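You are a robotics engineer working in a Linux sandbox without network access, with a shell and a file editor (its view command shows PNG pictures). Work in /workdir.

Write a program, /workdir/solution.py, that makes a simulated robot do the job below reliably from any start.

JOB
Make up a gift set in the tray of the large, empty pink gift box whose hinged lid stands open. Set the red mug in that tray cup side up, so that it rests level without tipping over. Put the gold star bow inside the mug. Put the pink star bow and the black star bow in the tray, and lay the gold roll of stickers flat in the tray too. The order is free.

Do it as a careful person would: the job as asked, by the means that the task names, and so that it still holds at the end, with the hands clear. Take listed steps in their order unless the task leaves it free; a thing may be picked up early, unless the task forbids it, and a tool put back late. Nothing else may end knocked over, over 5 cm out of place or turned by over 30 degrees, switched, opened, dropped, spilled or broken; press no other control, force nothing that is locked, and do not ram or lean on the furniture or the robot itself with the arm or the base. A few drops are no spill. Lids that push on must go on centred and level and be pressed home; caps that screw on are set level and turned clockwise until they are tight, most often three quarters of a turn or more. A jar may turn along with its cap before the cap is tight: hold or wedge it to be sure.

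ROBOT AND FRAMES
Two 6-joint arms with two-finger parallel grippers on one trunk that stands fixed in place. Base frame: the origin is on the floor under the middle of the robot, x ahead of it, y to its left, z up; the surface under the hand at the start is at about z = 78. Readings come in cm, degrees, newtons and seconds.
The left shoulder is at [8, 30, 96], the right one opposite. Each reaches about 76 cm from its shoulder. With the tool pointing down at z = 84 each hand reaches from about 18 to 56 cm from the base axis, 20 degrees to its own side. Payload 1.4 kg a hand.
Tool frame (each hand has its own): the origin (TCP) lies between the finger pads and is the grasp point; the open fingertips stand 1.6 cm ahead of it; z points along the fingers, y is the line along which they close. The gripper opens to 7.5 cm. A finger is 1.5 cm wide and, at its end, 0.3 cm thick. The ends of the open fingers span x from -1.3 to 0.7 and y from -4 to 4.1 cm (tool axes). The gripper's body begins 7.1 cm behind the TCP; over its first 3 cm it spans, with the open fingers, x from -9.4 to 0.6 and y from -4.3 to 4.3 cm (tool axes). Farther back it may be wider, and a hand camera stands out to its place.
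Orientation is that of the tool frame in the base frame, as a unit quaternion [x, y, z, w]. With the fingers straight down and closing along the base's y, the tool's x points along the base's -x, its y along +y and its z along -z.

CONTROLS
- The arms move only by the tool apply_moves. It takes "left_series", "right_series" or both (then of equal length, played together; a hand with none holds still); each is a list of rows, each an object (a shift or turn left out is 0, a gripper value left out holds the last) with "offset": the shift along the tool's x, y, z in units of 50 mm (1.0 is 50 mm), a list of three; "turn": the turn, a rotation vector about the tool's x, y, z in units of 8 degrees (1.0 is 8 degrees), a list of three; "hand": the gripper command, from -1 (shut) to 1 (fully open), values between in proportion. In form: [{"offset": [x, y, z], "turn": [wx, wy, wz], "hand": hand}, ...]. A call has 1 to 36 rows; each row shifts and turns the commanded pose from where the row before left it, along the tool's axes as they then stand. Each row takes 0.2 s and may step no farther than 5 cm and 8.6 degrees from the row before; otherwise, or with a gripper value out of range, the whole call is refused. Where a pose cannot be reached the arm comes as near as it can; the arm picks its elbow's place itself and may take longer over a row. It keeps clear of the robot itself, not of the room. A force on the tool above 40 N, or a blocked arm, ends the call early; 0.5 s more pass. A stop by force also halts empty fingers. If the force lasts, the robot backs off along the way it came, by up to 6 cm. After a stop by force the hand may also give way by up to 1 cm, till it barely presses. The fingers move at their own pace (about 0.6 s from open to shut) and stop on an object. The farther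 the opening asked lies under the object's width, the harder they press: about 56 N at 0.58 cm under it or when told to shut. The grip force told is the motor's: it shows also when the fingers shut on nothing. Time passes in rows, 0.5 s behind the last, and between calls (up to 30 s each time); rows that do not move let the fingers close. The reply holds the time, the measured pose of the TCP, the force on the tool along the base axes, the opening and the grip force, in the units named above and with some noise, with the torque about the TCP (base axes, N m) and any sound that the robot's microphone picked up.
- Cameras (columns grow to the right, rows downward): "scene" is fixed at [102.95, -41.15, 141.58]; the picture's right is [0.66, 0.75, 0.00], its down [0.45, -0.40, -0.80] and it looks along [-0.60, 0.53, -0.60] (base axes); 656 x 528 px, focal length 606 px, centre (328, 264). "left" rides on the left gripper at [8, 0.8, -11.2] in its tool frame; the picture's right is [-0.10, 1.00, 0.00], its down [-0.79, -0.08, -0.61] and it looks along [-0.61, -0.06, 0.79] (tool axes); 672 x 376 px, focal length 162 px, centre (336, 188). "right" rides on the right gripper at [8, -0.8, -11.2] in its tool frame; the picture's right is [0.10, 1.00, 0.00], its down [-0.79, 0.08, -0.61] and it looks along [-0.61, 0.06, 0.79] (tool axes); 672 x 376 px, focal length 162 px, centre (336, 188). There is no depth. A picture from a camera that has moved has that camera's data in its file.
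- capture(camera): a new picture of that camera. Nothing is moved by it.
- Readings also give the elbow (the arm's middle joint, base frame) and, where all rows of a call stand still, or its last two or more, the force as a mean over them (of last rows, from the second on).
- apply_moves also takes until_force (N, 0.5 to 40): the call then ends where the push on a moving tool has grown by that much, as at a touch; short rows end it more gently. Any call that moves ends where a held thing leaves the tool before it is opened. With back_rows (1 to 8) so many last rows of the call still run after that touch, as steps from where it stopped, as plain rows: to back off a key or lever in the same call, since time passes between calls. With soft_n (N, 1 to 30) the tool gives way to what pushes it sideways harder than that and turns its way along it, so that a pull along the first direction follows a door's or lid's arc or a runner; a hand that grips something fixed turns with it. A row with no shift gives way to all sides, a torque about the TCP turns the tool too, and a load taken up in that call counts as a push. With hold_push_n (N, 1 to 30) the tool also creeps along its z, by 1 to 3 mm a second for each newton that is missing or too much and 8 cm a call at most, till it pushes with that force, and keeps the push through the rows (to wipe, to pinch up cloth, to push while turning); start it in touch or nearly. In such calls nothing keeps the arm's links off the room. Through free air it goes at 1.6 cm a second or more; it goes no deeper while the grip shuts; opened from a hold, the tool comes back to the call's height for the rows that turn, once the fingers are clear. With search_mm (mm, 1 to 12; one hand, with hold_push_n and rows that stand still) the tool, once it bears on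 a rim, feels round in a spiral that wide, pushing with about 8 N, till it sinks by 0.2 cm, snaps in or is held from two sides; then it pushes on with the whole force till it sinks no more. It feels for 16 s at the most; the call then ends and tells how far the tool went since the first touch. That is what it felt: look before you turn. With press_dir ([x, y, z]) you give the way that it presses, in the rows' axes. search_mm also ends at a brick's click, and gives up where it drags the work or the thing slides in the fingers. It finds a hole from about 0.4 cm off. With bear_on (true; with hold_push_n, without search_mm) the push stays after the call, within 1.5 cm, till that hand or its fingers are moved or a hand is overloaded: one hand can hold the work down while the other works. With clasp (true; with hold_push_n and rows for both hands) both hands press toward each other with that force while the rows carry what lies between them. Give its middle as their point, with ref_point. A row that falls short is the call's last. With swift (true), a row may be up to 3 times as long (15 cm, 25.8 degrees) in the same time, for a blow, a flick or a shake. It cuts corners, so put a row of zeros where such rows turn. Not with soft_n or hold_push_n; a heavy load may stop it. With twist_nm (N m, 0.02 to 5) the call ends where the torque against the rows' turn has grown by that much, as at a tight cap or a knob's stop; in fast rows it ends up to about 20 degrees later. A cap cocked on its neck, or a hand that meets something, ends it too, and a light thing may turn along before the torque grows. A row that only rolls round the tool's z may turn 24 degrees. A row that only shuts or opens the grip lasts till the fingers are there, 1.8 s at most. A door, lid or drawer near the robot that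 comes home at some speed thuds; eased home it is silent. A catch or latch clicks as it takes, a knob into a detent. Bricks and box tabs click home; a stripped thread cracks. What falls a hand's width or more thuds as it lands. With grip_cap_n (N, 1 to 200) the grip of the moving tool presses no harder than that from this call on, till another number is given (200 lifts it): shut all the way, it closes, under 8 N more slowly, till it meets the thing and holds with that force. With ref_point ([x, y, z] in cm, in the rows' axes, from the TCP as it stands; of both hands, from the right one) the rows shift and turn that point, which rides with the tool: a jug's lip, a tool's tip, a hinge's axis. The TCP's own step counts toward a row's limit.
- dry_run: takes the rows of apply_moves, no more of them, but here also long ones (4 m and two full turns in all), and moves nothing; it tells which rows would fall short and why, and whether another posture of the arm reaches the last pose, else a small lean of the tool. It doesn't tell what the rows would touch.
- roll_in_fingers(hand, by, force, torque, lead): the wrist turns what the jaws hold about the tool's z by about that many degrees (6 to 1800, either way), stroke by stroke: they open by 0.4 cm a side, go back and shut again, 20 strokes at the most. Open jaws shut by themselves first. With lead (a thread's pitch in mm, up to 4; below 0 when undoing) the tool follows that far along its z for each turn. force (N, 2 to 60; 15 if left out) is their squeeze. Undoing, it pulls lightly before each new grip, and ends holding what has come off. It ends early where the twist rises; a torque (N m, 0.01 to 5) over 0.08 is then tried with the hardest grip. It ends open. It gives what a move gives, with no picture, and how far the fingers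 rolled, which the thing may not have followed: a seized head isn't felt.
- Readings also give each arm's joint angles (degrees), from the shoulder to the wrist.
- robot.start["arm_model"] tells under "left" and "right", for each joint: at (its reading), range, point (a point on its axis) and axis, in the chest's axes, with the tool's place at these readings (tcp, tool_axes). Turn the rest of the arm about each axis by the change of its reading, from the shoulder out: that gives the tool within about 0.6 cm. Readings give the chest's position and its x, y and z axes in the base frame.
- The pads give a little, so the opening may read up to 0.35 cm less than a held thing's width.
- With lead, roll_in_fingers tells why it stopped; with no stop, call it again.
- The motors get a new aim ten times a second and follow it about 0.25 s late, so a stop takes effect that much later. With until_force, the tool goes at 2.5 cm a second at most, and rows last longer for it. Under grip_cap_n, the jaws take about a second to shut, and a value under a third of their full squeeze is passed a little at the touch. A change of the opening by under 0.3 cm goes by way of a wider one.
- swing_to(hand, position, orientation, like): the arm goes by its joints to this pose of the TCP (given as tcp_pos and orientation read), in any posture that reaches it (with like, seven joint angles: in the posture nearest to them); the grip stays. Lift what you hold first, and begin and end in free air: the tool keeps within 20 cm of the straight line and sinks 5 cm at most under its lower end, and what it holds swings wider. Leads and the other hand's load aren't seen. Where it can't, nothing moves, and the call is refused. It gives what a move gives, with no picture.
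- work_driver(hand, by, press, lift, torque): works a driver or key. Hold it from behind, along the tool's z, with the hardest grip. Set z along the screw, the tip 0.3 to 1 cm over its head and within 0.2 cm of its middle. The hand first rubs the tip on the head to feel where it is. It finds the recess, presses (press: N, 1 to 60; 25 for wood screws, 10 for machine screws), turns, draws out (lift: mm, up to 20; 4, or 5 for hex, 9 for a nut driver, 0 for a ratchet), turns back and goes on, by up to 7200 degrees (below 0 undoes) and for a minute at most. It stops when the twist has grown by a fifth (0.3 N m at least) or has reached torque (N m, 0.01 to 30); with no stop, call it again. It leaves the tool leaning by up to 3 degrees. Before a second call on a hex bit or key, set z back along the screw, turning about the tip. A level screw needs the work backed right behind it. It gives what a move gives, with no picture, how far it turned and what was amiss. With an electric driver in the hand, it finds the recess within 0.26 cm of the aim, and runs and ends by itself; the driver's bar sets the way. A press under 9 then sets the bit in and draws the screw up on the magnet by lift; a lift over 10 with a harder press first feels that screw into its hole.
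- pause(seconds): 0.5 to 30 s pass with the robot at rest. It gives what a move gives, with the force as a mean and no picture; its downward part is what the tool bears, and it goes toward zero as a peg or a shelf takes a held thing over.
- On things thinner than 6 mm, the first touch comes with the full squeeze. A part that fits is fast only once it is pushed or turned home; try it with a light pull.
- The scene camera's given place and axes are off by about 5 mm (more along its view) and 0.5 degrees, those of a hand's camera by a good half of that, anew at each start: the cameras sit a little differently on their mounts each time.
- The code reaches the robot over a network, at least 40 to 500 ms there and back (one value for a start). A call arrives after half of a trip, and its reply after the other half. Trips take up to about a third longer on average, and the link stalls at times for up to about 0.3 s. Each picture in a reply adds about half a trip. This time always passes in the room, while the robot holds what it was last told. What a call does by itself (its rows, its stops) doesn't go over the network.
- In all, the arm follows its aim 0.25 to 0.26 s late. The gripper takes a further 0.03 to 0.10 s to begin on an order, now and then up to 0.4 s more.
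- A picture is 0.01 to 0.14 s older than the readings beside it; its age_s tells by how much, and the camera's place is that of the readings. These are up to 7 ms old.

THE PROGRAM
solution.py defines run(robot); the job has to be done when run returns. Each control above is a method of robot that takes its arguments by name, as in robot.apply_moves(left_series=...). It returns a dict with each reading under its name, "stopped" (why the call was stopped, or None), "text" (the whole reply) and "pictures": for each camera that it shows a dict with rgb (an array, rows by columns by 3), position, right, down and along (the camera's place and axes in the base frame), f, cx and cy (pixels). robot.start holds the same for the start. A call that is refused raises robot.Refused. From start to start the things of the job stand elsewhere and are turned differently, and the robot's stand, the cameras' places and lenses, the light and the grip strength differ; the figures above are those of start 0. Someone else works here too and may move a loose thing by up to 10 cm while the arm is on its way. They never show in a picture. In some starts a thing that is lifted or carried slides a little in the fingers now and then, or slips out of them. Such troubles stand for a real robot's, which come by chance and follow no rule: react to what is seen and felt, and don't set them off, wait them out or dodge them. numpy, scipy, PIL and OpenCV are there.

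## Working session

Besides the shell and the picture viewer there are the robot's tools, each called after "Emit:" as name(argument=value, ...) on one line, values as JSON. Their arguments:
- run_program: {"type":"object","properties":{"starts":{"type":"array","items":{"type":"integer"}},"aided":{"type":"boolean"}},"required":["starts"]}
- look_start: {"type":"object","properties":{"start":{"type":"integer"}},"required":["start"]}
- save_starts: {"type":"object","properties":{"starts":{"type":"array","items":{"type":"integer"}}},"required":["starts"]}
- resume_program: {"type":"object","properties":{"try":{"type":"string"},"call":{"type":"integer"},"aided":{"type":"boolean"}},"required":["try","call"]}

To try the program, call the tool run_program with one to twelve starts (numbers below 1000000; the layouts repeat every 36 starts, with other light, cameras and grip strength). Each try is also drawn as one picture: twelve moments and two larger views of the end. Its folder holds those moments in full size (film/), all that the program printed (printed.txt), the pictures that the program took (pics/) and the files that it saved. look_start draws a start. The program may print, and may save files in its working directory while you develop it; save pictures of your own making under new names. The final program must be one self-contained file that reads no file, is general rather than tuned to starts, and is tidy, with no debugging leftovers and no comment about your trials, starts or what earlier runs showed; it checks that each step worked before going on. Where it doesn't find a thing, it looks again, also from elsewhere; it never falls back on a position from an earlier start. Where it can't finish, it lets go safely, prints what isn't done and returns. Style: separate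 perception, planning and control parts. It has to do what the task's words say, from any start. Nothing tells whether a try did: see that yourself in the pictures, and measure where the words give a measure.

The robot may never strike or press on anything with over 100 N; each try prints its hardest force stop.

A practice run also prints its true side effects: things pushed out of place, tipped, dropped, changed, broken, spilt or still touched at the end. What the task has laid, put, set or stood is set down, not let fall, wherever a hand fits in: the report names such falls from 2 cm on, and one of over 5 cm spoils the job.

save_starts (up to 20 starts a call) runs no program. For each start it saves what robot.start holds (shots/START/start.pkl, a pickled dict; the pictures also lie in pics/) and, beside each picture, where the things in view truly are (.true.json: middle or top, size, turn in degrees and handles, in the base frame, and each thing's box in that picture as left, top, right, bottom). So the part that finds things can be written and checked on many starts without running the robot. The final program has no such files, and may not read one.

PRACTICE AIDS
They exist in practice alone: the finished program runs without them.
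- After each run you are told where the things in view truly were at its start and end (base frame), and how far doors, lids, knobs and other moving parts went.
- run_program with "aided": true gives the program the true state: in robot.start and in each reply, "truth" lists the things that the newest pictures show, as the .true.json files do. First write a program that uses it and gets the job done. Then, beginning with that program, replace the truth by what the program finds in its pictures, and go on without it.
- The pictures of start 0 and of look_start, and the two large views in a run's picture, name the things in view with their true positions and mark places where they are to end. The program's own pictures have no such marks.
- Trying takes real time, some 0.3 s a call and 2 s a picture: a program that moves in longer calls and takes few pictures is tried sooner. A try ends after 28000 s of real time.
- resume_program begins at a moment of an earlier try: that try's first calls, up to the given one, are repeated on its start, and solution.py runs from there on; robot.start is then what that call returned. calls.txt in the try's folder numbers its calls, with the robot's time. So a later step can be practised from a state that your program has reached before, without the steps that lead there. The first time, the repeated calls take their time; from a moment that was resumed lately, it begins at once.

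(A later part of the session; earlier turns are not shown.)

```bash
cd /workdir && cat src/p2b_things.py src/p2c_world.py
```

```text
# ---- The robot's hands ---------------------------------------------------------------

# The edges that bound a finger as its camera sees it (y from the pad): ends, points to use, way outward.
FINGER_OUTLINE = [((0.7, 0.22, 1.2), (0.7, 0.67, -1.1), 7, (0, 1, 0)),
                  ((0.7, 0.78, -1.6), (0.7, 2.15, -4.8), 9, (0, 1, 0)),
                  ((-1.5, 0.17, 1.0), (-4.5, 0.36, -2.2), 10, (0, -1, 0)),
                  ((0.52, 0.12, 1.54), (0.52, 0.18, 1.54), 2, (1, 0, 1))]


@dataclass
class Calibration:
    """How one hand and its camera truly lie, compared with what the motors read."""
    side: str
    mount: Pose = None                                              # the camera in the tool frame
    twist: np.ndarray = field(default_factory=lambda: np.zeros(3))  # of the wrist's pitch, lean and roll
    shift: np.ndarray = field(default_factory=lambda: np.zeros(3))
    known: bool = False

    def _error(self, pose):
        joints = inverse_kinematics(self.side, pose)[0]
        return wrist_axes(joints + np.r_[0, 0, 0, self.twist]) @ np.swapaxes(wrist_axes(joints), -1, -2)

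    def true(self, read):
        return Pose(read.p + self.shift, self._error(read) @ read.R)

    def read(self, true):
        return Pose(true.p - self.shift, np.swapaxes(self._error(true), -1, -2) @ true.R)

    def learn(self, read, true):
        joints = inverse_kinematics(self.side, read)[0]
        wrist = Rotation.from_matrix(turn(2, -joints[0]) @ true.R @ FINGERS_DOWN).as_euler("YXZ", degrees=True)
        self.twist = wrap(wrist - [joints[1:4].sum() - 180.0, joints[4], joints[5]])
        self.shift = true.p - read.p
        self.known = True


def fit_mount(view, tool, opening):
    """The hand camera's pose in the tool frame, from where it sees the fingers (None if it cannot tell)."""
    points, tangents, outward = [], [], []
    for first, last, count, way in FINGER_OUTLINE:
        for mirror in (np.array([1, 1, 1]), np.array([1, -1, 1])):
            points.append((np.linspace(first, last, count) + (0, opening / 2, 0)) * mirror)
            tangents += [unit(np.subtract(last, first)) * mirror] * count
            outward += [way * mirror] * count
    points = tool.outward(np.vstack(points))
    pixels, normals = edge_normals(view, points, np.array(tangents) @ tool.R.T)
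    beyond = view.project(points + 0.1 * np.array(outward) @ tool.R.T)[0] - pixels
    normals *= np.sign((normals * beyond).sum(1))[:, None]
    darkness = np.clip(-np.log(view.light), 0.0, 1.3)
    fit = fit_outline(view, darkness, lambda motion: (points, normals), view.eye.p, np.full(6, 0.3), 0.6)
    return fit.place(tool).inverse() @ view.eye if fit.share > 0.72 else None


def calibrate(view, box, calibration, read):
    """Corrects the hand's pose by where its camera sees the box; tells whether that could be done."""
    tool = calibration.true(read)
    sigma = (1.0, 1.0, 1.0, 0.5, 0.5, 0.4) if calibration.known else (3.0, 3.0, 3.0, 1.0, 1.0, 0.6)
    fit = fit_box(view, box, tool.p, sigma)
    if fit.share < 0.65 or fit.count < 70:
        return False
    calibration.learn(read, fit.transform().inverse() @ tool)
    view.eye, view.height_doubt = calibration.true(read) @ calibration.mount, 0.25
    return True


# ---- Round things --------------------------------------------------------------------

RIM = heading(np.arange(0.0, 360.0, 5.0))
SIGHT_ANGLES = np.radians(np.arange(0.0, 360.0, 20.0))
RIBBON_SIZE = {GOLD_BOW: 0.955, PINK_BOW: 0.975, BLACK_BOW: 1.02}   # of a bow's patch of colour against its outline


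def body_points(name):
    """Points on a thing's surface, in its own frame (from the middle of its foot), ring by ring."""
    kind = KINDS[name]
    heights = np.linspace(0.4, kind.height, 19) if name == MUG else np.linspace(0.0, kind.height, 7)
    return np.vstack([at_height(kind.radius * RIM, z) for z in heights])


def handle_points(bearings):
    """Points along the mug's handle, for handles that point to these bearings."""
    return heading(bearings)[..., None, :] * HANDLE[:, :1] + HANDLE[:, 1:] * UP


def silhouettes(view, name, feet):
    """Pixels of the middles of things that stand on `feet`, and the ways from there to their outlines."""
    kind = KINDS[name]
    middles = feet + UP * kind.height / 2
    sight = unit(middles - view.eye.p)
    across = unit(np.cross(sight, UP))
    normals = (np.cos(SIGHT_ANGLES)[:, None] * np.cross(across, sight)[:, None]
               + np.sin(SIGHT_ANGLES)[:, None] * across[:, None])
    half = np.array([kind.radius, kind.radius, kind.height / 2])
    if name in BOWS:
        outline = half * unit(normals * half)
    else:
        outline = half * at_height(unit(normals[..., :2]), 2 * ramp(normals[..., 2], -0.2, 0.2) - 1)
    pixels = view.project(middles)[0][:, None]
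    return pixels, view.project(middles[:, None] + outline)[0] - pixels


def likeness(view, name, feet):
    """How much the picture looks like the thing standing on each of `feet`, and how much of it would show."""
    kind = KINDS[name]

    def mean_over(image, pixels):
        seen = view.clear(pixels) & (view.sample(view.screen, pixels) > apart(feet, view.eye.p)[:, None])
        return (view.sample(image, pixels) * seen).sum(1) / np.maximum(seen.sum(1), 1), seen.mean(1)

    def top(radius):
        return view.project(feet[:, None] + at_height(radius * RIM[::6], kind.height))[0]

    middles, ways = silhouettes(view, name, feet)
    inside = middles + np.hstack([0.4 * ways[:, ::2], 0.75 * ways])
    if name == MUG:
        wall = grid(np.arange(-60, 61, 20), (1.5, 3.0, 4.5, 6.0))
        facing = heading(bearing(view.eye.p - feet)[:, None] + wall[:, 0])
        inside = view.project(feet[:, None] + at_height(kind.radius * facing, wall[:, 1]))[0]
    outside = middles + np.hstack([1.35 * ways, 1.7 * ways])
    within, shown = mean_over(view.member[name], inside)
    around = np.sort(view.sample(view.member[name], outside), 1)
    score = within - 2.0 * around[:, :-6 if name == MUG else -3].mean(1)
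    if name == MUG:
        steepness = (view.eye.p[2] - feet[:, 2] - kind.height) / apart(feet, view.eye.p)
        score -= mean_over(view.member[MUG], top(2.6))[0] * ramp(steepness, 0.1, 0.3)
    elif name == ROLL:
        hole = mean_over(view.light, top(0.5))[0] / np.maximum(mean_over(view.light, top(2.3))[0], 0.01)
        score *= 0.5 + 0.5 * ramp(hole, 0.85, 0.65)
    ground, framed = mean_over(view.ground, outside)
    if name in BOWS:
        score *= ramp(ground, 0.35, 0.6)
    shown = np.minimum(shown, 1.5 * framed) * (length(ways).min(1) > 2.5)
    return score * ramp(shown, 0.25, 0.6), shown


def fit_bow(view, name, foot, height_doubt):
    """The place near `foot` where a bow's outline best parts its colour from the ground, and how well it does.

    Where the camera's height is in doubt, the bow's size in the picture has a say in how far away it is.
    """
    member, half = view.member[name] - 0.5, UP * KINDS[name].height / 2
    rings = RIBBON_SIZE[name] * np.linspace(0.7, 1.3, 6)
    sight = foot + half - view.eye.p
    drop = sight[2]
    for reach, stretch in ((1.3, 0.2), (0.5, 0.1)):
        across = unit(np.cross(sight, UP))
        steps = np.linspace(-reach, reach, 9)
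        trials = grid(steps, steps, np.linspace(-stretch, stretch, 7) if height_doubt else [0.0])
        sights = (sight + trials[:, :2] @ [across, unit(np.cross(across, sight))]) * np.exp(trials[:, 2:])
        middles, ways = silhouettes(view, name, view.eye.p + sights - half)
        pixels = middles + np.hstack([ring * ways for ring in rings])
        signs = np.repeat([1, 1, 1, -1, -1, -1], ways.shape[1])
        score = (view.sample(member, pixels) * view.clear(pixels) * signs).mean(1)
        weight = np.exp((score - score.max()) / 0.012)
        sight = weight @ sights / weight.sum()
    trust = height_doubt ** 2 / (height_doubt ** 2 + (0.035 * drop) ** 2)
    return view.eye.p + sight * (trust + (1 - trust) * drop / sight[2]) - half, score.max()


def hull_outline(view, points, keep):
    """Those of a convex body's points that bound its picture, and the outward normals there."""
    pixels = view.project(points)[0]
    corners = pixels[cv2.convexHull(pixels.astype(np.float32), returnPoints=False)[:, 0]]
    normals = unit(np.roll(corners, -1, 0) - corners)[:, ::-1] * [1, -1]
    inside = (corners * normals).sum(1) - pixels @ normals.T
    bounding = (inside.min(1) < 0.15) & keep
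    return bounding, normals[inside.argmin(1)][bounding]


def fit_cylinder(view, name, pose, sigma):
    """The place of the mug's or the roll's foot at which its outline lies on the picture; or None.

    Where the colour runs on beyond the outline, as into the mug's handle, that part counts as hidden.
    Unless most of the outline shows, it must be met from two opposite sides.
    """
    own = body_points(name)
    points = pose.outward(own)
    coloured = own[:, 2] < KINDS[name].height - (1.4 if name == MUG else -1.0)

    def outline(motion):
        bounding, normals = hull_outline(view, moved(points, pose.p, motion), coloured)
        return points[bounding], normals

    fit = fit_outline(view, view.tone[name], outline, pose.p, sigma, 0.5)
    if fit.count < 10:
        return None
    bounding, normals = outline(fit.motion)
    pixels = view.project(fit.apply(bounding))[0]
    offsets, found = find_edges(view, view.tone[name], pixels, normals, 2.5, 0.5)
    met = found & (np.abs(offsets) < 1.3)
    shown = met | (view.clear(pixels) & (view.sample(view.member[name], pixels + 1.5 * normals) < 0.5))
    opposed = ((normals[met] @ normals[met].T < -0.7).sum(1) >= 3).sum() >= 6
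    if met.sum() > (0.55 if opposed else 0.85) * shown.sum() and (opposed or shown.mean() > 0.6):
        return fit.apply(pose.p)
    return None


def held_pose(view, name, tool, held):
    """Where a held thing now sits in the tool frame; it is masked in the view afterwards.

    The mug can slide and swing between the pads, which shows best at its foot.
    """
    foot = fit_cylinder(view, name, tool @ held, (5.0, 5.0, 0.01, 0.8, 0.8, 0.6)) if name == MUG else None
    if foot is not None:
        foot = np.where([True, False, True], tool.inward(foot), held.p)
        if length(foot - held.p) > 0.7:
            swing = bearing((foot - GRIP_POINT)[::-2]) - bearing((held.p - GRIP_POINT)[::-2])
            held = Pose(foot, turn(1, swing) @ held.R)
    view.paint(view.blocked, (tool @ held).outward(body_points(name)), 6)
    return held


def handle_evidence(view, mug):
    """For each direction of RIM in the mug's own frame, how much the picture speaks for a handle there."""
    body = np.zeros_like(view.blocked)
    view.paint(body, mug.outward(body_points(MUG)), 2)
    pixels = view.project(mug.outward(handle_points(bearing(RIM)).reshape(-1, 3)))[0].reshape(len(RIM), -1, 2)
    red = view.sample(cv2.dilate(view.member[MUG], np.ones((2, 2))), pixels)
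    return ((2 * red - 1) * view.clear(pixels) * (view.sample(body, pixels) < 0.1)).sum(1)


def gold_in_mug(view, mug):
    """Whether gold ribbon lies on the mug's dark floor (None if the picture cannot tell)."""
    points = mug.outward(np.vstack([at_height(radius * RIM[::3], 2.2) for radius in (0.8, 1.5, 2.2)]))
    sight = view.eye.p - points
    mouth = points + sight * (KINDS[MUG].height - 2.2) / np.maximum(sight[:, 2:], 0.1)
    pixels = view.project(points)[0]
    shown = (apart(mouth, mug.p) < KINDS[MUG].radius - 1.0) & view.clear(pixels)
    if shown.mean() < 0.25:
        return None
    gold = view.sample(ramp(view.yellowness, 0.25, 0.45) * view.ruffled, pixels[shown]).mean()
    if gold < 0.05 and np.median(view.sample(view.light, pixels[shown])) < 0.35:
        return False
    return True if gold > 0.3 else None


# ---- What is known of the table ------------------------------------------------------

TRAY, TABLE = "tray", "table"
CELL = 0.5
CELLS = at_height(grid(*(np.arange(axis[0], axis[-1], CELL) for axis in WORK_AREA)), TABLE_Z).reshape(
    len(np.arange(WORK_AREA[0][0], WORK_AREA[0][-1], CELL)), -1, 3)
CLOSE_RANGE = 30.0   # of a hand's camera, within which it is trusted over the scene camera
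SLACK = 4.5          # by which two cameras may differ about one place


def hand_range(view):
    """How far off a hand's camera sees the table steeply enough."""
    return min(2.2 * (view.eye.p[2] - TABLE_Z), view.reach)


class World:
    """The box, the things and the free table, as last seen."""

    def __init__(self):
        self.box = None
        self.things = {}                   # name: pose of the middle of its foot
        self.handle = np.zeros(len(RIM))   # evidence for the handle's direction in the mug's own frame
        self.held = None
        self.unseen = set()                # things that have been put down and not been seen since
        self.bow_let_go = None             # where the gold bow may have left the mug unnoticed
        self.bow_seen_in_mug = False
        self.decoys = {name: [] for name in KINDS}
        self.misses = []                   # grasps that failed: name, place, tool axes
        self.taken_from = []               # places on the table where things have been picked up
        self.stops_made = dict.fromkeys(KINDS, 0)
        self.clutter = np.full(CELLS.shape[:2], 0.5, np.float32)

    def slabs(self):
        return [BEAM] + [(self.box @ frame, half) for frame, half in BOX_SLABS if self.box is not None]

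    def in_tray(self, points, margin=0.0):
        return (np.abs(self.box.inward(points)[..., :2]) < BOX_HALF - BOX_WALL - margin).all(-1)

    def on_ground(self, points):
        return at_height(points, TABLE_Z + TRAY_FLOOR * self.in_tray(at_height(points, TABLE_Z)))

    def surely_table(self, points):
        """Whether points lie between the box and places where things stand or stood."""
        corners = self.box.outward(at_height(grid((-1, 1), (-1, 1)) * (BOX_HALF - 4.0), 0.0))
        places = np.vstack([corners, *self.taken_from, *(pose.p for pose in self.things.values())])
        edges = ConvexHull(places[:, :2]).equations
        return (points[:, :2] @ edges[:, :2].T + edges[:, 2] < 0.5).all(1)

    def is_done(self, name):
        if name == GOLD_BOW:
            return self.bow_let_go is not None and name not in self.things
        return name in self.things and bool(self.in_tray(self.things[name].p, KINDS[name].radius - 1.0))

    def undone(self):
        return [name for name in (GOLD_BOW, ROLL, PINK_BOW, BLACK_BOW, MUG) if not self.is_done(name)]

    def missing(self):
        return [name for name in self.undone() if name not in self.things]

    def take(self, name):
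        self.held = name
        self.misses.pop()
        self.taken_from.append(self.things[name].p)
        if name == GOLD_BOW:
            self.bow_let_go = None
        if name == MUG:
            self.bow_seen_in_mug = False
        return self.things.pop(name)

    def put(self, name, pose, goal):
        self.held = None
        if goal == MUG:
            self.bow_let_go = pose.p
            return
        self.things[name] = Pose(self.on_ground(pose.p), turn(2, bearing(pose.R[:, 0])))
        self.unseen.add(name)
        self.stops_made[name] += goal == TABLE

    def lose(self, name, place):
        self.held = None
        self.decoys[name].clear()
        if name == MUG and self.bow_let_go is not None:
            self.bow_let_go = place

    def expect_miss(self, name, axes):
        """Counts a grasp as missed until the thing is taken."""
        self.misses.append((name, self.things[name].p, axes))

    def missed_axes(self, name):
        return [axes for other, place, axes in self.misses if other == name and apart(place, self.things[name].p) < 2.0]

    def drop_phantoms(self, most_misses):
        """Stops believing in things that the fingers keep missing."""
        for name in list(self.things):
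            if len(self.missed_axes(name)) >= most_misses:
                self.decoys[name].append(self.things.pop(name).p)
                self.misses = [miss for miss in self.misses if miss[0] != name]

    def handle_bearings(self):
        """The directions, in the mug's own frame, that its handle may have."""
        best = self.handle.max()
        return bearing(RIM[self.handle >= best - 1.5 - 0.3 * max(best, 0.0)])

    def clutter_at(self, points, clutter=None):
        cells = (points[..., :2] - CELLS[0, 0, :2]) / CELL
        return View.sample(self.clutter if clutter is None else clutter, cells[..., ::-1])

    def locate_box(self, view):
        """Finds the box in the scene camera's picture, or follows it if it has been moved."""
        box = None
        if self.box is not None:
            box, fit = settle_box(view, self.box)
            if fit.share < 0.6:
                box = None
        box = box or find_box(view)
        if box is not None and (self.box is None or length(box.outward(BOX_EDGES) - self.box.outward(BOX_EDGES)).max() > 1.2):
            self.box = box

    def observe(self, view, from_hand):
        """Takes in what a picture shows; its camera must be placed in the same frame as the box."""
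        view.screen_slabs(self.slabs())
        for foot, radius, top in POSTS:
            view.screen_body(np.vstack([at_height(foot + radius * RIM[::9], z) for z in (BEAM[0].p[2], top)]))
        for name in KINDS:
            if name == self.held or (name == GOLD_BOW and self.bow_seen_in_mug):
                continue
            foot = self._track(view, name, from_hand)
            if name not in self.things:
                continue
            pose = self.things[name] if foot is None else Pose(foot, self.things[name].R)
            if name == MUG and foot is not None:
                self.handle = 0.8 * self.handle + handle_evidence(view.toward(foot), pose)
            if name == MUG and from_hand and self.held != GOLD_BOW:
                self._check_mug(view, pose)
            self._cover(view, name, pose)
        self._map_clutter(view, from_hand)

    def _check_mug(self, view, pose):
        gold = gold_in_mug(view, pose)
        if gold:
            self.bow_let_go, self.bow_seen_in_mug = pose.p, True
            self.things.pop(GOLD_BOW, None)
        elif gold is not None and not self.bow_seen_in_mug:
            self.bow_let_go = None

    def _candidates(self, view, name, from_hand):
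        """Places where the picture may show the thing, and how much it looks so."""
        feet = self.on_ground(CELLS[::2, ::2].reshape(-1, 3))
        pixels, seen = view.project(feet + UP * min(KINDS[name].height / 2, 3.0))
        seen &= view.sample(cv2.dilate(view.member[name], np.ones((7, 7))), pixels) > 0.4
        if from_hand:
            seen &= apart(feet, view.eye.p) < hand_range(view)
        if name == GOLD_BOW and self.bow_let_go is not None:
            seen &= apart(feet, self.bow_let_go) < 20.0
        feet = feet[seen]
        return feet, likeness(view, name, feet)[0] if len(feet) else np.zeros(0)

    def _track(self, view, name, from_hand):
        """Finds, follows or loses one thing; tells where the picture shows its foot, if it does."""
        if name in self.things and from_hand and apart(self.things[name].p, view.eye.p) < CLOSE_RANGE:
            foot = self._refine(view, name, self.things[name].p, True)
            if foot is not None:
                self._note(name, foot, True, SLACK)
                return foot
        feet, score = self._candidates(view, name, from_hand)
        close = from_hand & (apart(feet, view.eye.p) < CLOSE_RANGE)
        for decoy in self.decoys[name]:
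            score -= 0.5 * (apart(feet, decoy) < SLACK) * ~close
        if name in self.things:
            shift = apart(feet, self.things[name].p)
            if not (score[shift < SLACK] > 0.3).any():
                self._doubt(view, name, from_hand)
            if name in self.things:
                score += np.select([shift < SLACK, close & (shift < 12.0)], [0.3, -0.2], -np.inf)
        for _ in range(3):
            if not len(feet) or score.max() < 0.6:
                break
            best = score.argmax()
            foot = self._refine(view, name, feet[best], close[best])
            if foot is not None:
                self._note(name, foot, close[best], SLACK + 1.0 if from_hand else 2.5)
                return foot
            score[apart(feet, feet[best]) < 3.0] = 0.0
        return None

    def _doubt(self, view, name, from_hand):
        """Forgets a thing that is not seen although its place is in plain sight."""
        foot = self.things[name].p
        away = apart(foot, view.eye.p)
        if likeness(view, name, foot[None])[1][0] < 0.8 or (name == MUG and away < 9.0):
            return
        if from_hand and away < min(CLOSE_RANGE, hand_range(view)):
            self.decoys[name].append(self.things.pop(name).p)
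        elif not from_hand and self.is_done(name):
            self.unseen.add(name)
        elif not from_hand:
            del self.things[name]

    def _refine(self, view, name, foot, close):
        """The place near `foot` at which the thing's outline fits the picture; or None."""
        view, doubt = view.toward(foot), view.height_doubt * close
        ground = self.on_ground(foot)[2]
        foot = at_height(foot, np.clip(foot[2], ground - 2.5 * doubt, ground + 2.5 * doubt))
        if name in BOWS:
            foot, score = fit_bow(view, name, foot, doubt)
            return foot if score > 0.25 or not close else None
        return fit_cylinder(view, name, Pose(foot, np.eye(3)), (0.01, 0.01, 0.01, 0.8, 0.8, 0.01 + 0.7 * doubt))

    def _note(self, name, foot, close, slack):
        """Takes a sighting. One from afar only counts if the thing is new or has moved by more than `slack`."""
        known = self.things.get(name)
        self.unseen.discard(name)
        if known is None or apart(foot, known.p) > slack:
            self.things[name] = Pose(foot, np.eye(3))
            if name == MUG:
                self.handle[:] = 0.0
        elif close:
            self.things[name] = Pose(foot, known.R)
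        for other in BOWS if close else ():
            if other != name and other in self.things and apart(self.things[other].p, foot) < KINDS[name].radius + 0.3:
                del self.things[other]

    @staticmethod
    def _cover(view, name, pose):
        """Hides a known thing from the search for the others."""
        mask = np.zeros_like(view.screen)
        view.paint(mask, pose.outward(body_points(name)), 2)
        for other in BOWS:
            view.member[other] = view.member[other] * (1 - mask)
        view.screen_body(pose.outward(body_points(name)))

    def _map_clutter(self, view, from_hand):
        bare = (view.light > 0.5) & (np.abs(view.redness) < 0.12) & (np.abs(view.yellowness) < 0.25)
        pixels, seen = view.project(CELLS)
        away = apart(CELLS, view.eye.p)
        seen &= view.clear(pixels) & (view.sample(view.screen, pixels) > away)
        if from_hand:
            seen &= away < hand_range(view)
        self.clutter[seen] = view.sample(cv2.dilate(np.float32(~bare), np.ones((2, 2))), pixels)[seen]
```

```bash
cd /workdir && cat src/p4_control.py; cat src/dev.py
```

```text
# ======================================================================================
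# Control
# ======================================================================================

ROW_SHIFT, ROW_TURN, ROWS_PER_CALL = 5.0, 8.0, 36   # the units and the limit of apply_moves
FREE_PACE, LADEN_PACE, FINE_PACE = 4.0, 2.5, 1.2    # cm a row
TURN_PACE = 6.5                                     # degrees a row
LEAST_LEVER = 7.0                                   # damps corrections that the joints have little lever for
MUG_SAG = 0.00062                                   # radians that a joint gives for each cm of the mug's lever


class Setback(Exception):
    """A step did not go as planned."""


class Arm:
    """Moves one hand to true poses, as far as its calibration knows them."""

    def __init__(self, robot, side):
        self.robot, self.side = robot, side
        self._take(robot.start)
        self.aim = self.command = self.read   # the command is the aim, raised against the sag of a load
        self.adrift = False                   # whether the robot's own commanded pose may differ from ours
        self.clenched = self.bears_mug = False
        self.told_mount = self.read.inverse() @ camera_pose(robot.start["pictures"][side])
        self.calibration = Calibration(side, self.told_mount)
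        self.mount_fitted = False
        self.bearing_looks = 0

    @property
    def pose(self):
        return self.calibration.true(self.read)

    def holds(self, name):
        low, high = HANDLING[name].widths
        return self.clenched and low < self.opening < high

    def view(self, picture=None):
        """What the hand's camera sees, with the gripper masked."""
        view = View(picture or self.robot.capture(camera=self.side)["pictures"][self.side])
        self.read = view.eye @ self.told_mount.inverse()
        if not self.mount_fitted and self.opening > FULL_OPENING - 0.2:
            mount = fit_mount(view, self.read, self.opening)
            if mount is not None:
                self.calibration.mount, self.mount_fitted = mount, True
        view.eye = self.pose @ self.calibration.mount
        view.block_gripper(self.pose, self.opening, 2 if self.mount_fitted else 6)
        return view

    def follow(self, path, pace):
        """Runs along a dense path through free air."""
        if self.adrift:
            self._anchor()
        path = self.calibration.read(path)
        corners = [self.aim]
        for k in range(len(path.p)):
            if k == len(path.p) - 1 or self._steps(corners[-1], path[k + 1], pace) > 1:
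                corners.append(path[k])
        self._run(corners[1:], pace)
        self._anchor()

    def go(self, target, pace=LADEN_PACE, slack=0.0):
        """Goes straight to a pose, unless it is within `slack` of it as seen from above."""
        if apart(target.p, self.pose.p) >= slack:
            self._run([self.calibration.read(target)], pace)

    def settle(self, target, tolerance=0.15):
        """Takes out what friction and sag leave between the hand and a pose close by."""
        for _ in range(4):
            error = target.p - self.pose.p
            if length(error * (1.0, 1.0, 0.3)) < tolerance:
                return
            self._nudge(error * (1.0, 1.0, 0.7))

    def lower(self, target):
        """Goes down to a pose in short steps, stopping where it meets something; tells the height left."""
        friction = 0.7 + 0.02 * apart(target.p, SWING_AXIS[self.side]) + 0.5 * self.bears_mug
        for _ in range(20):
            error = target.p - self.pose.p
            if error[2] > -0.12 or self.read.p[2] - self.aim.p[2] > friction:
                break
            self._nudge(at_height(0.7 * error * (np.abs(error) > 0.08), 0.0), min(-error[2], 1.0))
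        return self.pose.p[2] - target.p[2]

    def rest_mug(self):
        """Stops bearing the mug's weight, so that the ground takes it."""
        self.bears_mug = False
        self._run([Pose(at_height(self.aim.p, self.read.p[2] - 0.6), self.aim.R)], FINE_PACE / 2)

    def open(self, width):
        self.clenched = False
        self._call([{"hand": 2 * width / FULL_OPENING - 1}], grip_cap_n=200)

    def shut(self, force):
        self.clenched = True
        self._call([{"hand": -1.0}], grip_cap_n=force)
        for _ in range(3):
            before = self.opening
            self._call([{}])
            if abs(self.opening - before) < 0.08:
                return

    def _nudge(self, shift, drop=0.0):
        """Shifts the aim by the three big joints alone, which does not stir up the wrist's friction, and lowers it."""
        joints = inverse_kinematics(self.side, self.aim)[0]
        axes = np.array([UP, *[heading(joints[0] + 90.0)] * 2])
        sweeps = np.cross(axes, self.aim.p - [SWING_AXIS[self.side], *arm_points(self.side, joints)[:2]])
        turns = np.linalg.solve(sweeps @ sweeps.T + LEAST_LEVER ** 2 * np.eye(3), sweeps @ shift)
        tipping = from_vector(np.degrees(turns @ axes))
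        self._run([Pose(self.aim.p + turns @ sweeps - drop * UP, tipping @ self.aim.R)], FINE_PACE)

    @staticmethod
    def _steps(first, last, pace):
        return max(length(last.p - first.p) / pace, length(to_vector(first.R.T @ last.R)) / TURN_PACE)

    def _command_for(self, aim):
        """The pose to ask for: raised against the mug's weight, and within reach."""
        if self.bears_mug:
            levers = aim.p - arm_points(self.side, inverse_kinematics(self.side, aim)[0])[:3]
            lifts = MUG_SAG * np.cross(levers, UP)
            aim = Pose(aim.p + np.cross(lifts, levers).sum(0), from_vector(np.degrees(lifts.sum(0))) @ aim.R)
        for _ in range(3):
            joints, spare = inverse_kinematics(self.side, aim)
            aim = aim.shifted(heading(joints[0]) * min(spare - LEAST_SPARE, 0.0))
        return aim

    def _anchor(self):
        """Makes the robot's commanded pose and ours the same again."""
        orientation = Rotation.from_matrix(self.command.R).as_quat().tolist()
        try:
            self._take(self.robot.swing_to(hand=self.side, position=self.command.p.tolist(),
                                           orientation=orientation, like=self.joints))
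            self.adrift = False
        except self.robot.Refused:
            self.adrift = True

    def _run(self, aims, pace):
        rows, last = [], self.command
        for corner in map(self._command_for, aims):
            count = max(int(np.ceil(self._steps(last, corner, pace) - 0.05)), 1)
            shift, spin = (corner.p - last.p) / count, to_vector(last.R.T @ corner.R) / count
            for _ in range(count):
                rows.append({"offset": (shift @ last.R / ROW_SHIFT).tolist(), "turn": (spin / ROW_TURN).tolist()})
                last = Pose(last.p + shift, last.R @ from_vector(spin))
        self.aim, self.command = aims[-1], last
        for first in range(0, len(rows), ROWS_PER_CALL):
            if not self._call(rows[first:first + ROWS_PER_CALL]):
                break

    def _call(self, rows, **options):
        """Sends rows; tells whether all were within reach."""
        try:
            reply = self.robot.apply_moves(**{f"{self.side}_series": rows}, **options)
            self._take(reply)
            trouble, short = reply["stopped"], any("out of reach" in key for key in reply)
        except self.robot.Refused as refusal:
            trouble, short = str(refusal), True
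        if trouble or short:
            self.bears_mug &= self.holds(MUG)
            self.aim, self.command, self.adrift = self.read, self._command_for(self.read), True
        if trouble:
            raise Setback(f"the {self.side} arm was stopped: {trouble}")
        return not short

    def _take(self, reply):
        side = self.side
        self.read = Pose(np.array(reply[f"{side}_tcp_pos"], float),
                         Rotation.from_quat(reply[f"{side}_orientation"]).as_matrix())
        self.joints = list(reply[f"{side}_joint angles"])
        self.opening = reply[f"{side}_grip_width"]


# ---------------- development logging (not part of the final program) ----------------
import builtins, pickle, time, traceback
np.set_printoptions(suppress=True, linewidth=220, precision=2)
_log = None
_truth = {}
def log(*a): builtins.print(*a, file=_log, flush=True)
def print(*a): builtins.print(*a); log('PRINT', *a)
class _Robot:
    def __init__(s, r): s.r = r; s.start = r.start; s.Refused = r.Refused; s.n = 0; s.t = 0; s.truth = r.start.get('truth'); s.last = r.start
    def apply_moves(s, **k):
        s.n += 1; r = s.r.apply_moves(**k); s.t = r.get('t'); s.last = r; return r
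    def pause(s, **k):
        s.n += 1; r = s.r.pause(**k); s.t = r.get('t'); s.last = r; return r
    def swing_to(s, **k):
        try: r = s.r.swing_to(**k)
        except s.Refused as e: s.n += 1; log(f'  [{s.n}] ANCHOR refused {e}'); raise
        s.n += 1; key = k['hand'] + '_tcp_pos'; d = np.subtract(r[key], s.last[key])
        if length(d) > 0.6 or r['stopped']: log(f'  [{s.n}] ANCHOR moved {d}', r['stopped'])
        s.t = r.get('t'); s.last = r; return r
    def capture(s, **k):
        s.n += 1; r = s.r.capture(**k); s.truth = r.get('truth'); return r
    def __getattr__(s, k): return getattr(s.r, k)
def _wrap(cls, name, before=None, after=None):
    f = getattr(cls, name)
    def g(self, *a, **k):
        x = before(self, *a, **k) if before else None
        try: r = f(self, *a, **k)
        except Setback:
            if after and name == '_call': after(self, None, x, *a, **k)
            raise
        if after: after(self, r, x, *a, **k)
        return r
    setattr(cls, name, g)
def _called(arm, r, x, rows, **k):
    R = arm.robot.last; side = arm.side
    extra = [key for key in R if 'reach' in key or 'sound' in key or 'heard' in key]
    log(f"  [{arm.robot.n}] t{arm.robot.t} {side[0]} rows {len(rows)} at {arm.pose.p} {tool_angles(arm.pose.R).round()} lag {arm.read.p - x.p} {(inverse_kinematics(side, arm.read)[0] - inverse_kinematics(side, x)[0]).round(1)} F {np.round(R[side + '_ft_force'])} w {arm.opening} g {R[side + '_grasp_force']}", R['stopped'] or '', *[(e, R[e]) for e in extra])
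def _ended(kind):
    def f(arm, r, n, target, *a, **k): log(f'  {kind} {arm.robot.n - n} err {target.p - arm.pose.p} rot {length(to_vector(target.R.T @ arm.pose.R)):.1f}')
    return f
_wrap(Arm, 'settle', lambda arm, *a, **k: arm.robot.n, _ended('settled'))
_wrap(Arm, 'lower', lambda arm, *a, **k: arm.robot.n, _ended('lowered'))
_wrap(Arm, '_call', lambda arm, *a, **k: arm.aim, _called)
def _state(job): return pickle.dumps(dict(box=None if job.world.box is None else vars(job.world.box), things={k: vars(v) for k, v in job.world.things.items()},
    handle=job.world.handle, held=job.world.held, bow_let_go=job.world.bow_let_go, bow_seen=job.world.bow_seen_in_mug, clutter=(job.world.clutter*255).astype(np.uint8), grip=job.grip and vars(job.grip.pose),
    arms={s: dict(read=vars(a.read), opening=a.opening, told=vars(a.told_mount), mount=vars(a.calibration.mount), fitted=a.mount_fitted, twist=a.calibration.twist, shift=a.calibration.shift, known=a.calibration.known) for s, a in job.arms.items()}))
_states = []
def _looked(job, r, x, arm=None, *a, **k):
    side = arm.side if isinstance(arm, Arm) else 'scene'
    T = job.robot.truth
    _states.append((job.robot.n, side, x, _state(job), T)); pickle.dump(_states, open('states.pkl', 'wb'))
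    W = job.world; o = f"LOOK [{job.robot.n}] {side} {r}"
    if side != 'scene': o += f" twist {arm.calibration.twist.round(1)} shift {arm.calibration.shift}"
    if job.grip: o += f" grip {job.grip.pose.p} up {(arm.pose.R @ job.grip.pose.R[:, 2]) if side != 'scene' else ''}"
    o += ' | ' + ' '.join(f"{n[:6]}{p.p[:2].round(1)}" for n, p in W.things.items()) + f" h{len(W.handle_bearings())}"
    log(o)
    if T and W.box is not None:
        b = [t for t in T if t['name'] == 'large magnetic gift box']
        if b: _truth['box'] = Pose(at_height(np.array(b[0]['centre']), 78.0), turn(2, b[0]['yaw'] + 90))
        X = W.box @ _truth['box'].inverse() if 'box' in _truth else Pose(np.zeros(3), np.eye(3))
        o = '     truth'
        for t in T:
            if t['name'] in ('mug', 'star bow', 'seal sticker roll'):
                c = np.array(t['centre'], float)
                if t['name'] == 'mug': c -= 1.9 * heading(t['yaw'])
                c = X.outward(c); o += f" {t['name'][:4]}{c.round(1)}" + (f"tilt{t.get('tilt')}" if t.get('tilt') else '')
                if side != 'scene' and length(c - arm.pose.p) < 9: o += f"<tool {arm.pose.inward(c).round(1)}>"
        log(o)
_wrap(Job, 'look', lambda job, *a, **k: _state(job), _looked)
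_wrap(Job, 'look_from_afar', lambda job, *a, **k: _state(job), _looked)
_wrap(Job, 'pick', lambda job, arm, m: log(f"PICK {m.name} {m.side} {tool_angles(m.axes).round()} rim {m.rim} -> {m.goal} {m.wish.p} cost {m.cost:.1f}"))
_wrap(Job, 'set_down', lambda job, arm, goal, wish: log(f"SET {goal} {wish and wish.p}"))
_gim = gold_in_mug
def gold_in_mug(view, mug):
    g = _gim(view, mug)
    if g is not None: log('GOLD', g)
    return g
for _n in ('search', 'inspect', 'recover', 'look_into_mug'): _wrap(Job, _n, lambda job, _n=_n: log(_n.upper(), job.world.missing(), job.world.unseen))
_run = run
def run(robot):
    global _log
    _log = open('log.txt', 'w'); t0 = time.process_time()
    try: _run(_Robot(robot))
    except Exception:
        log(traceback.format_exc()); builtins.print(traceback.format_exc()[-600:])
    log('cpu', time.process_time() - t0)
```

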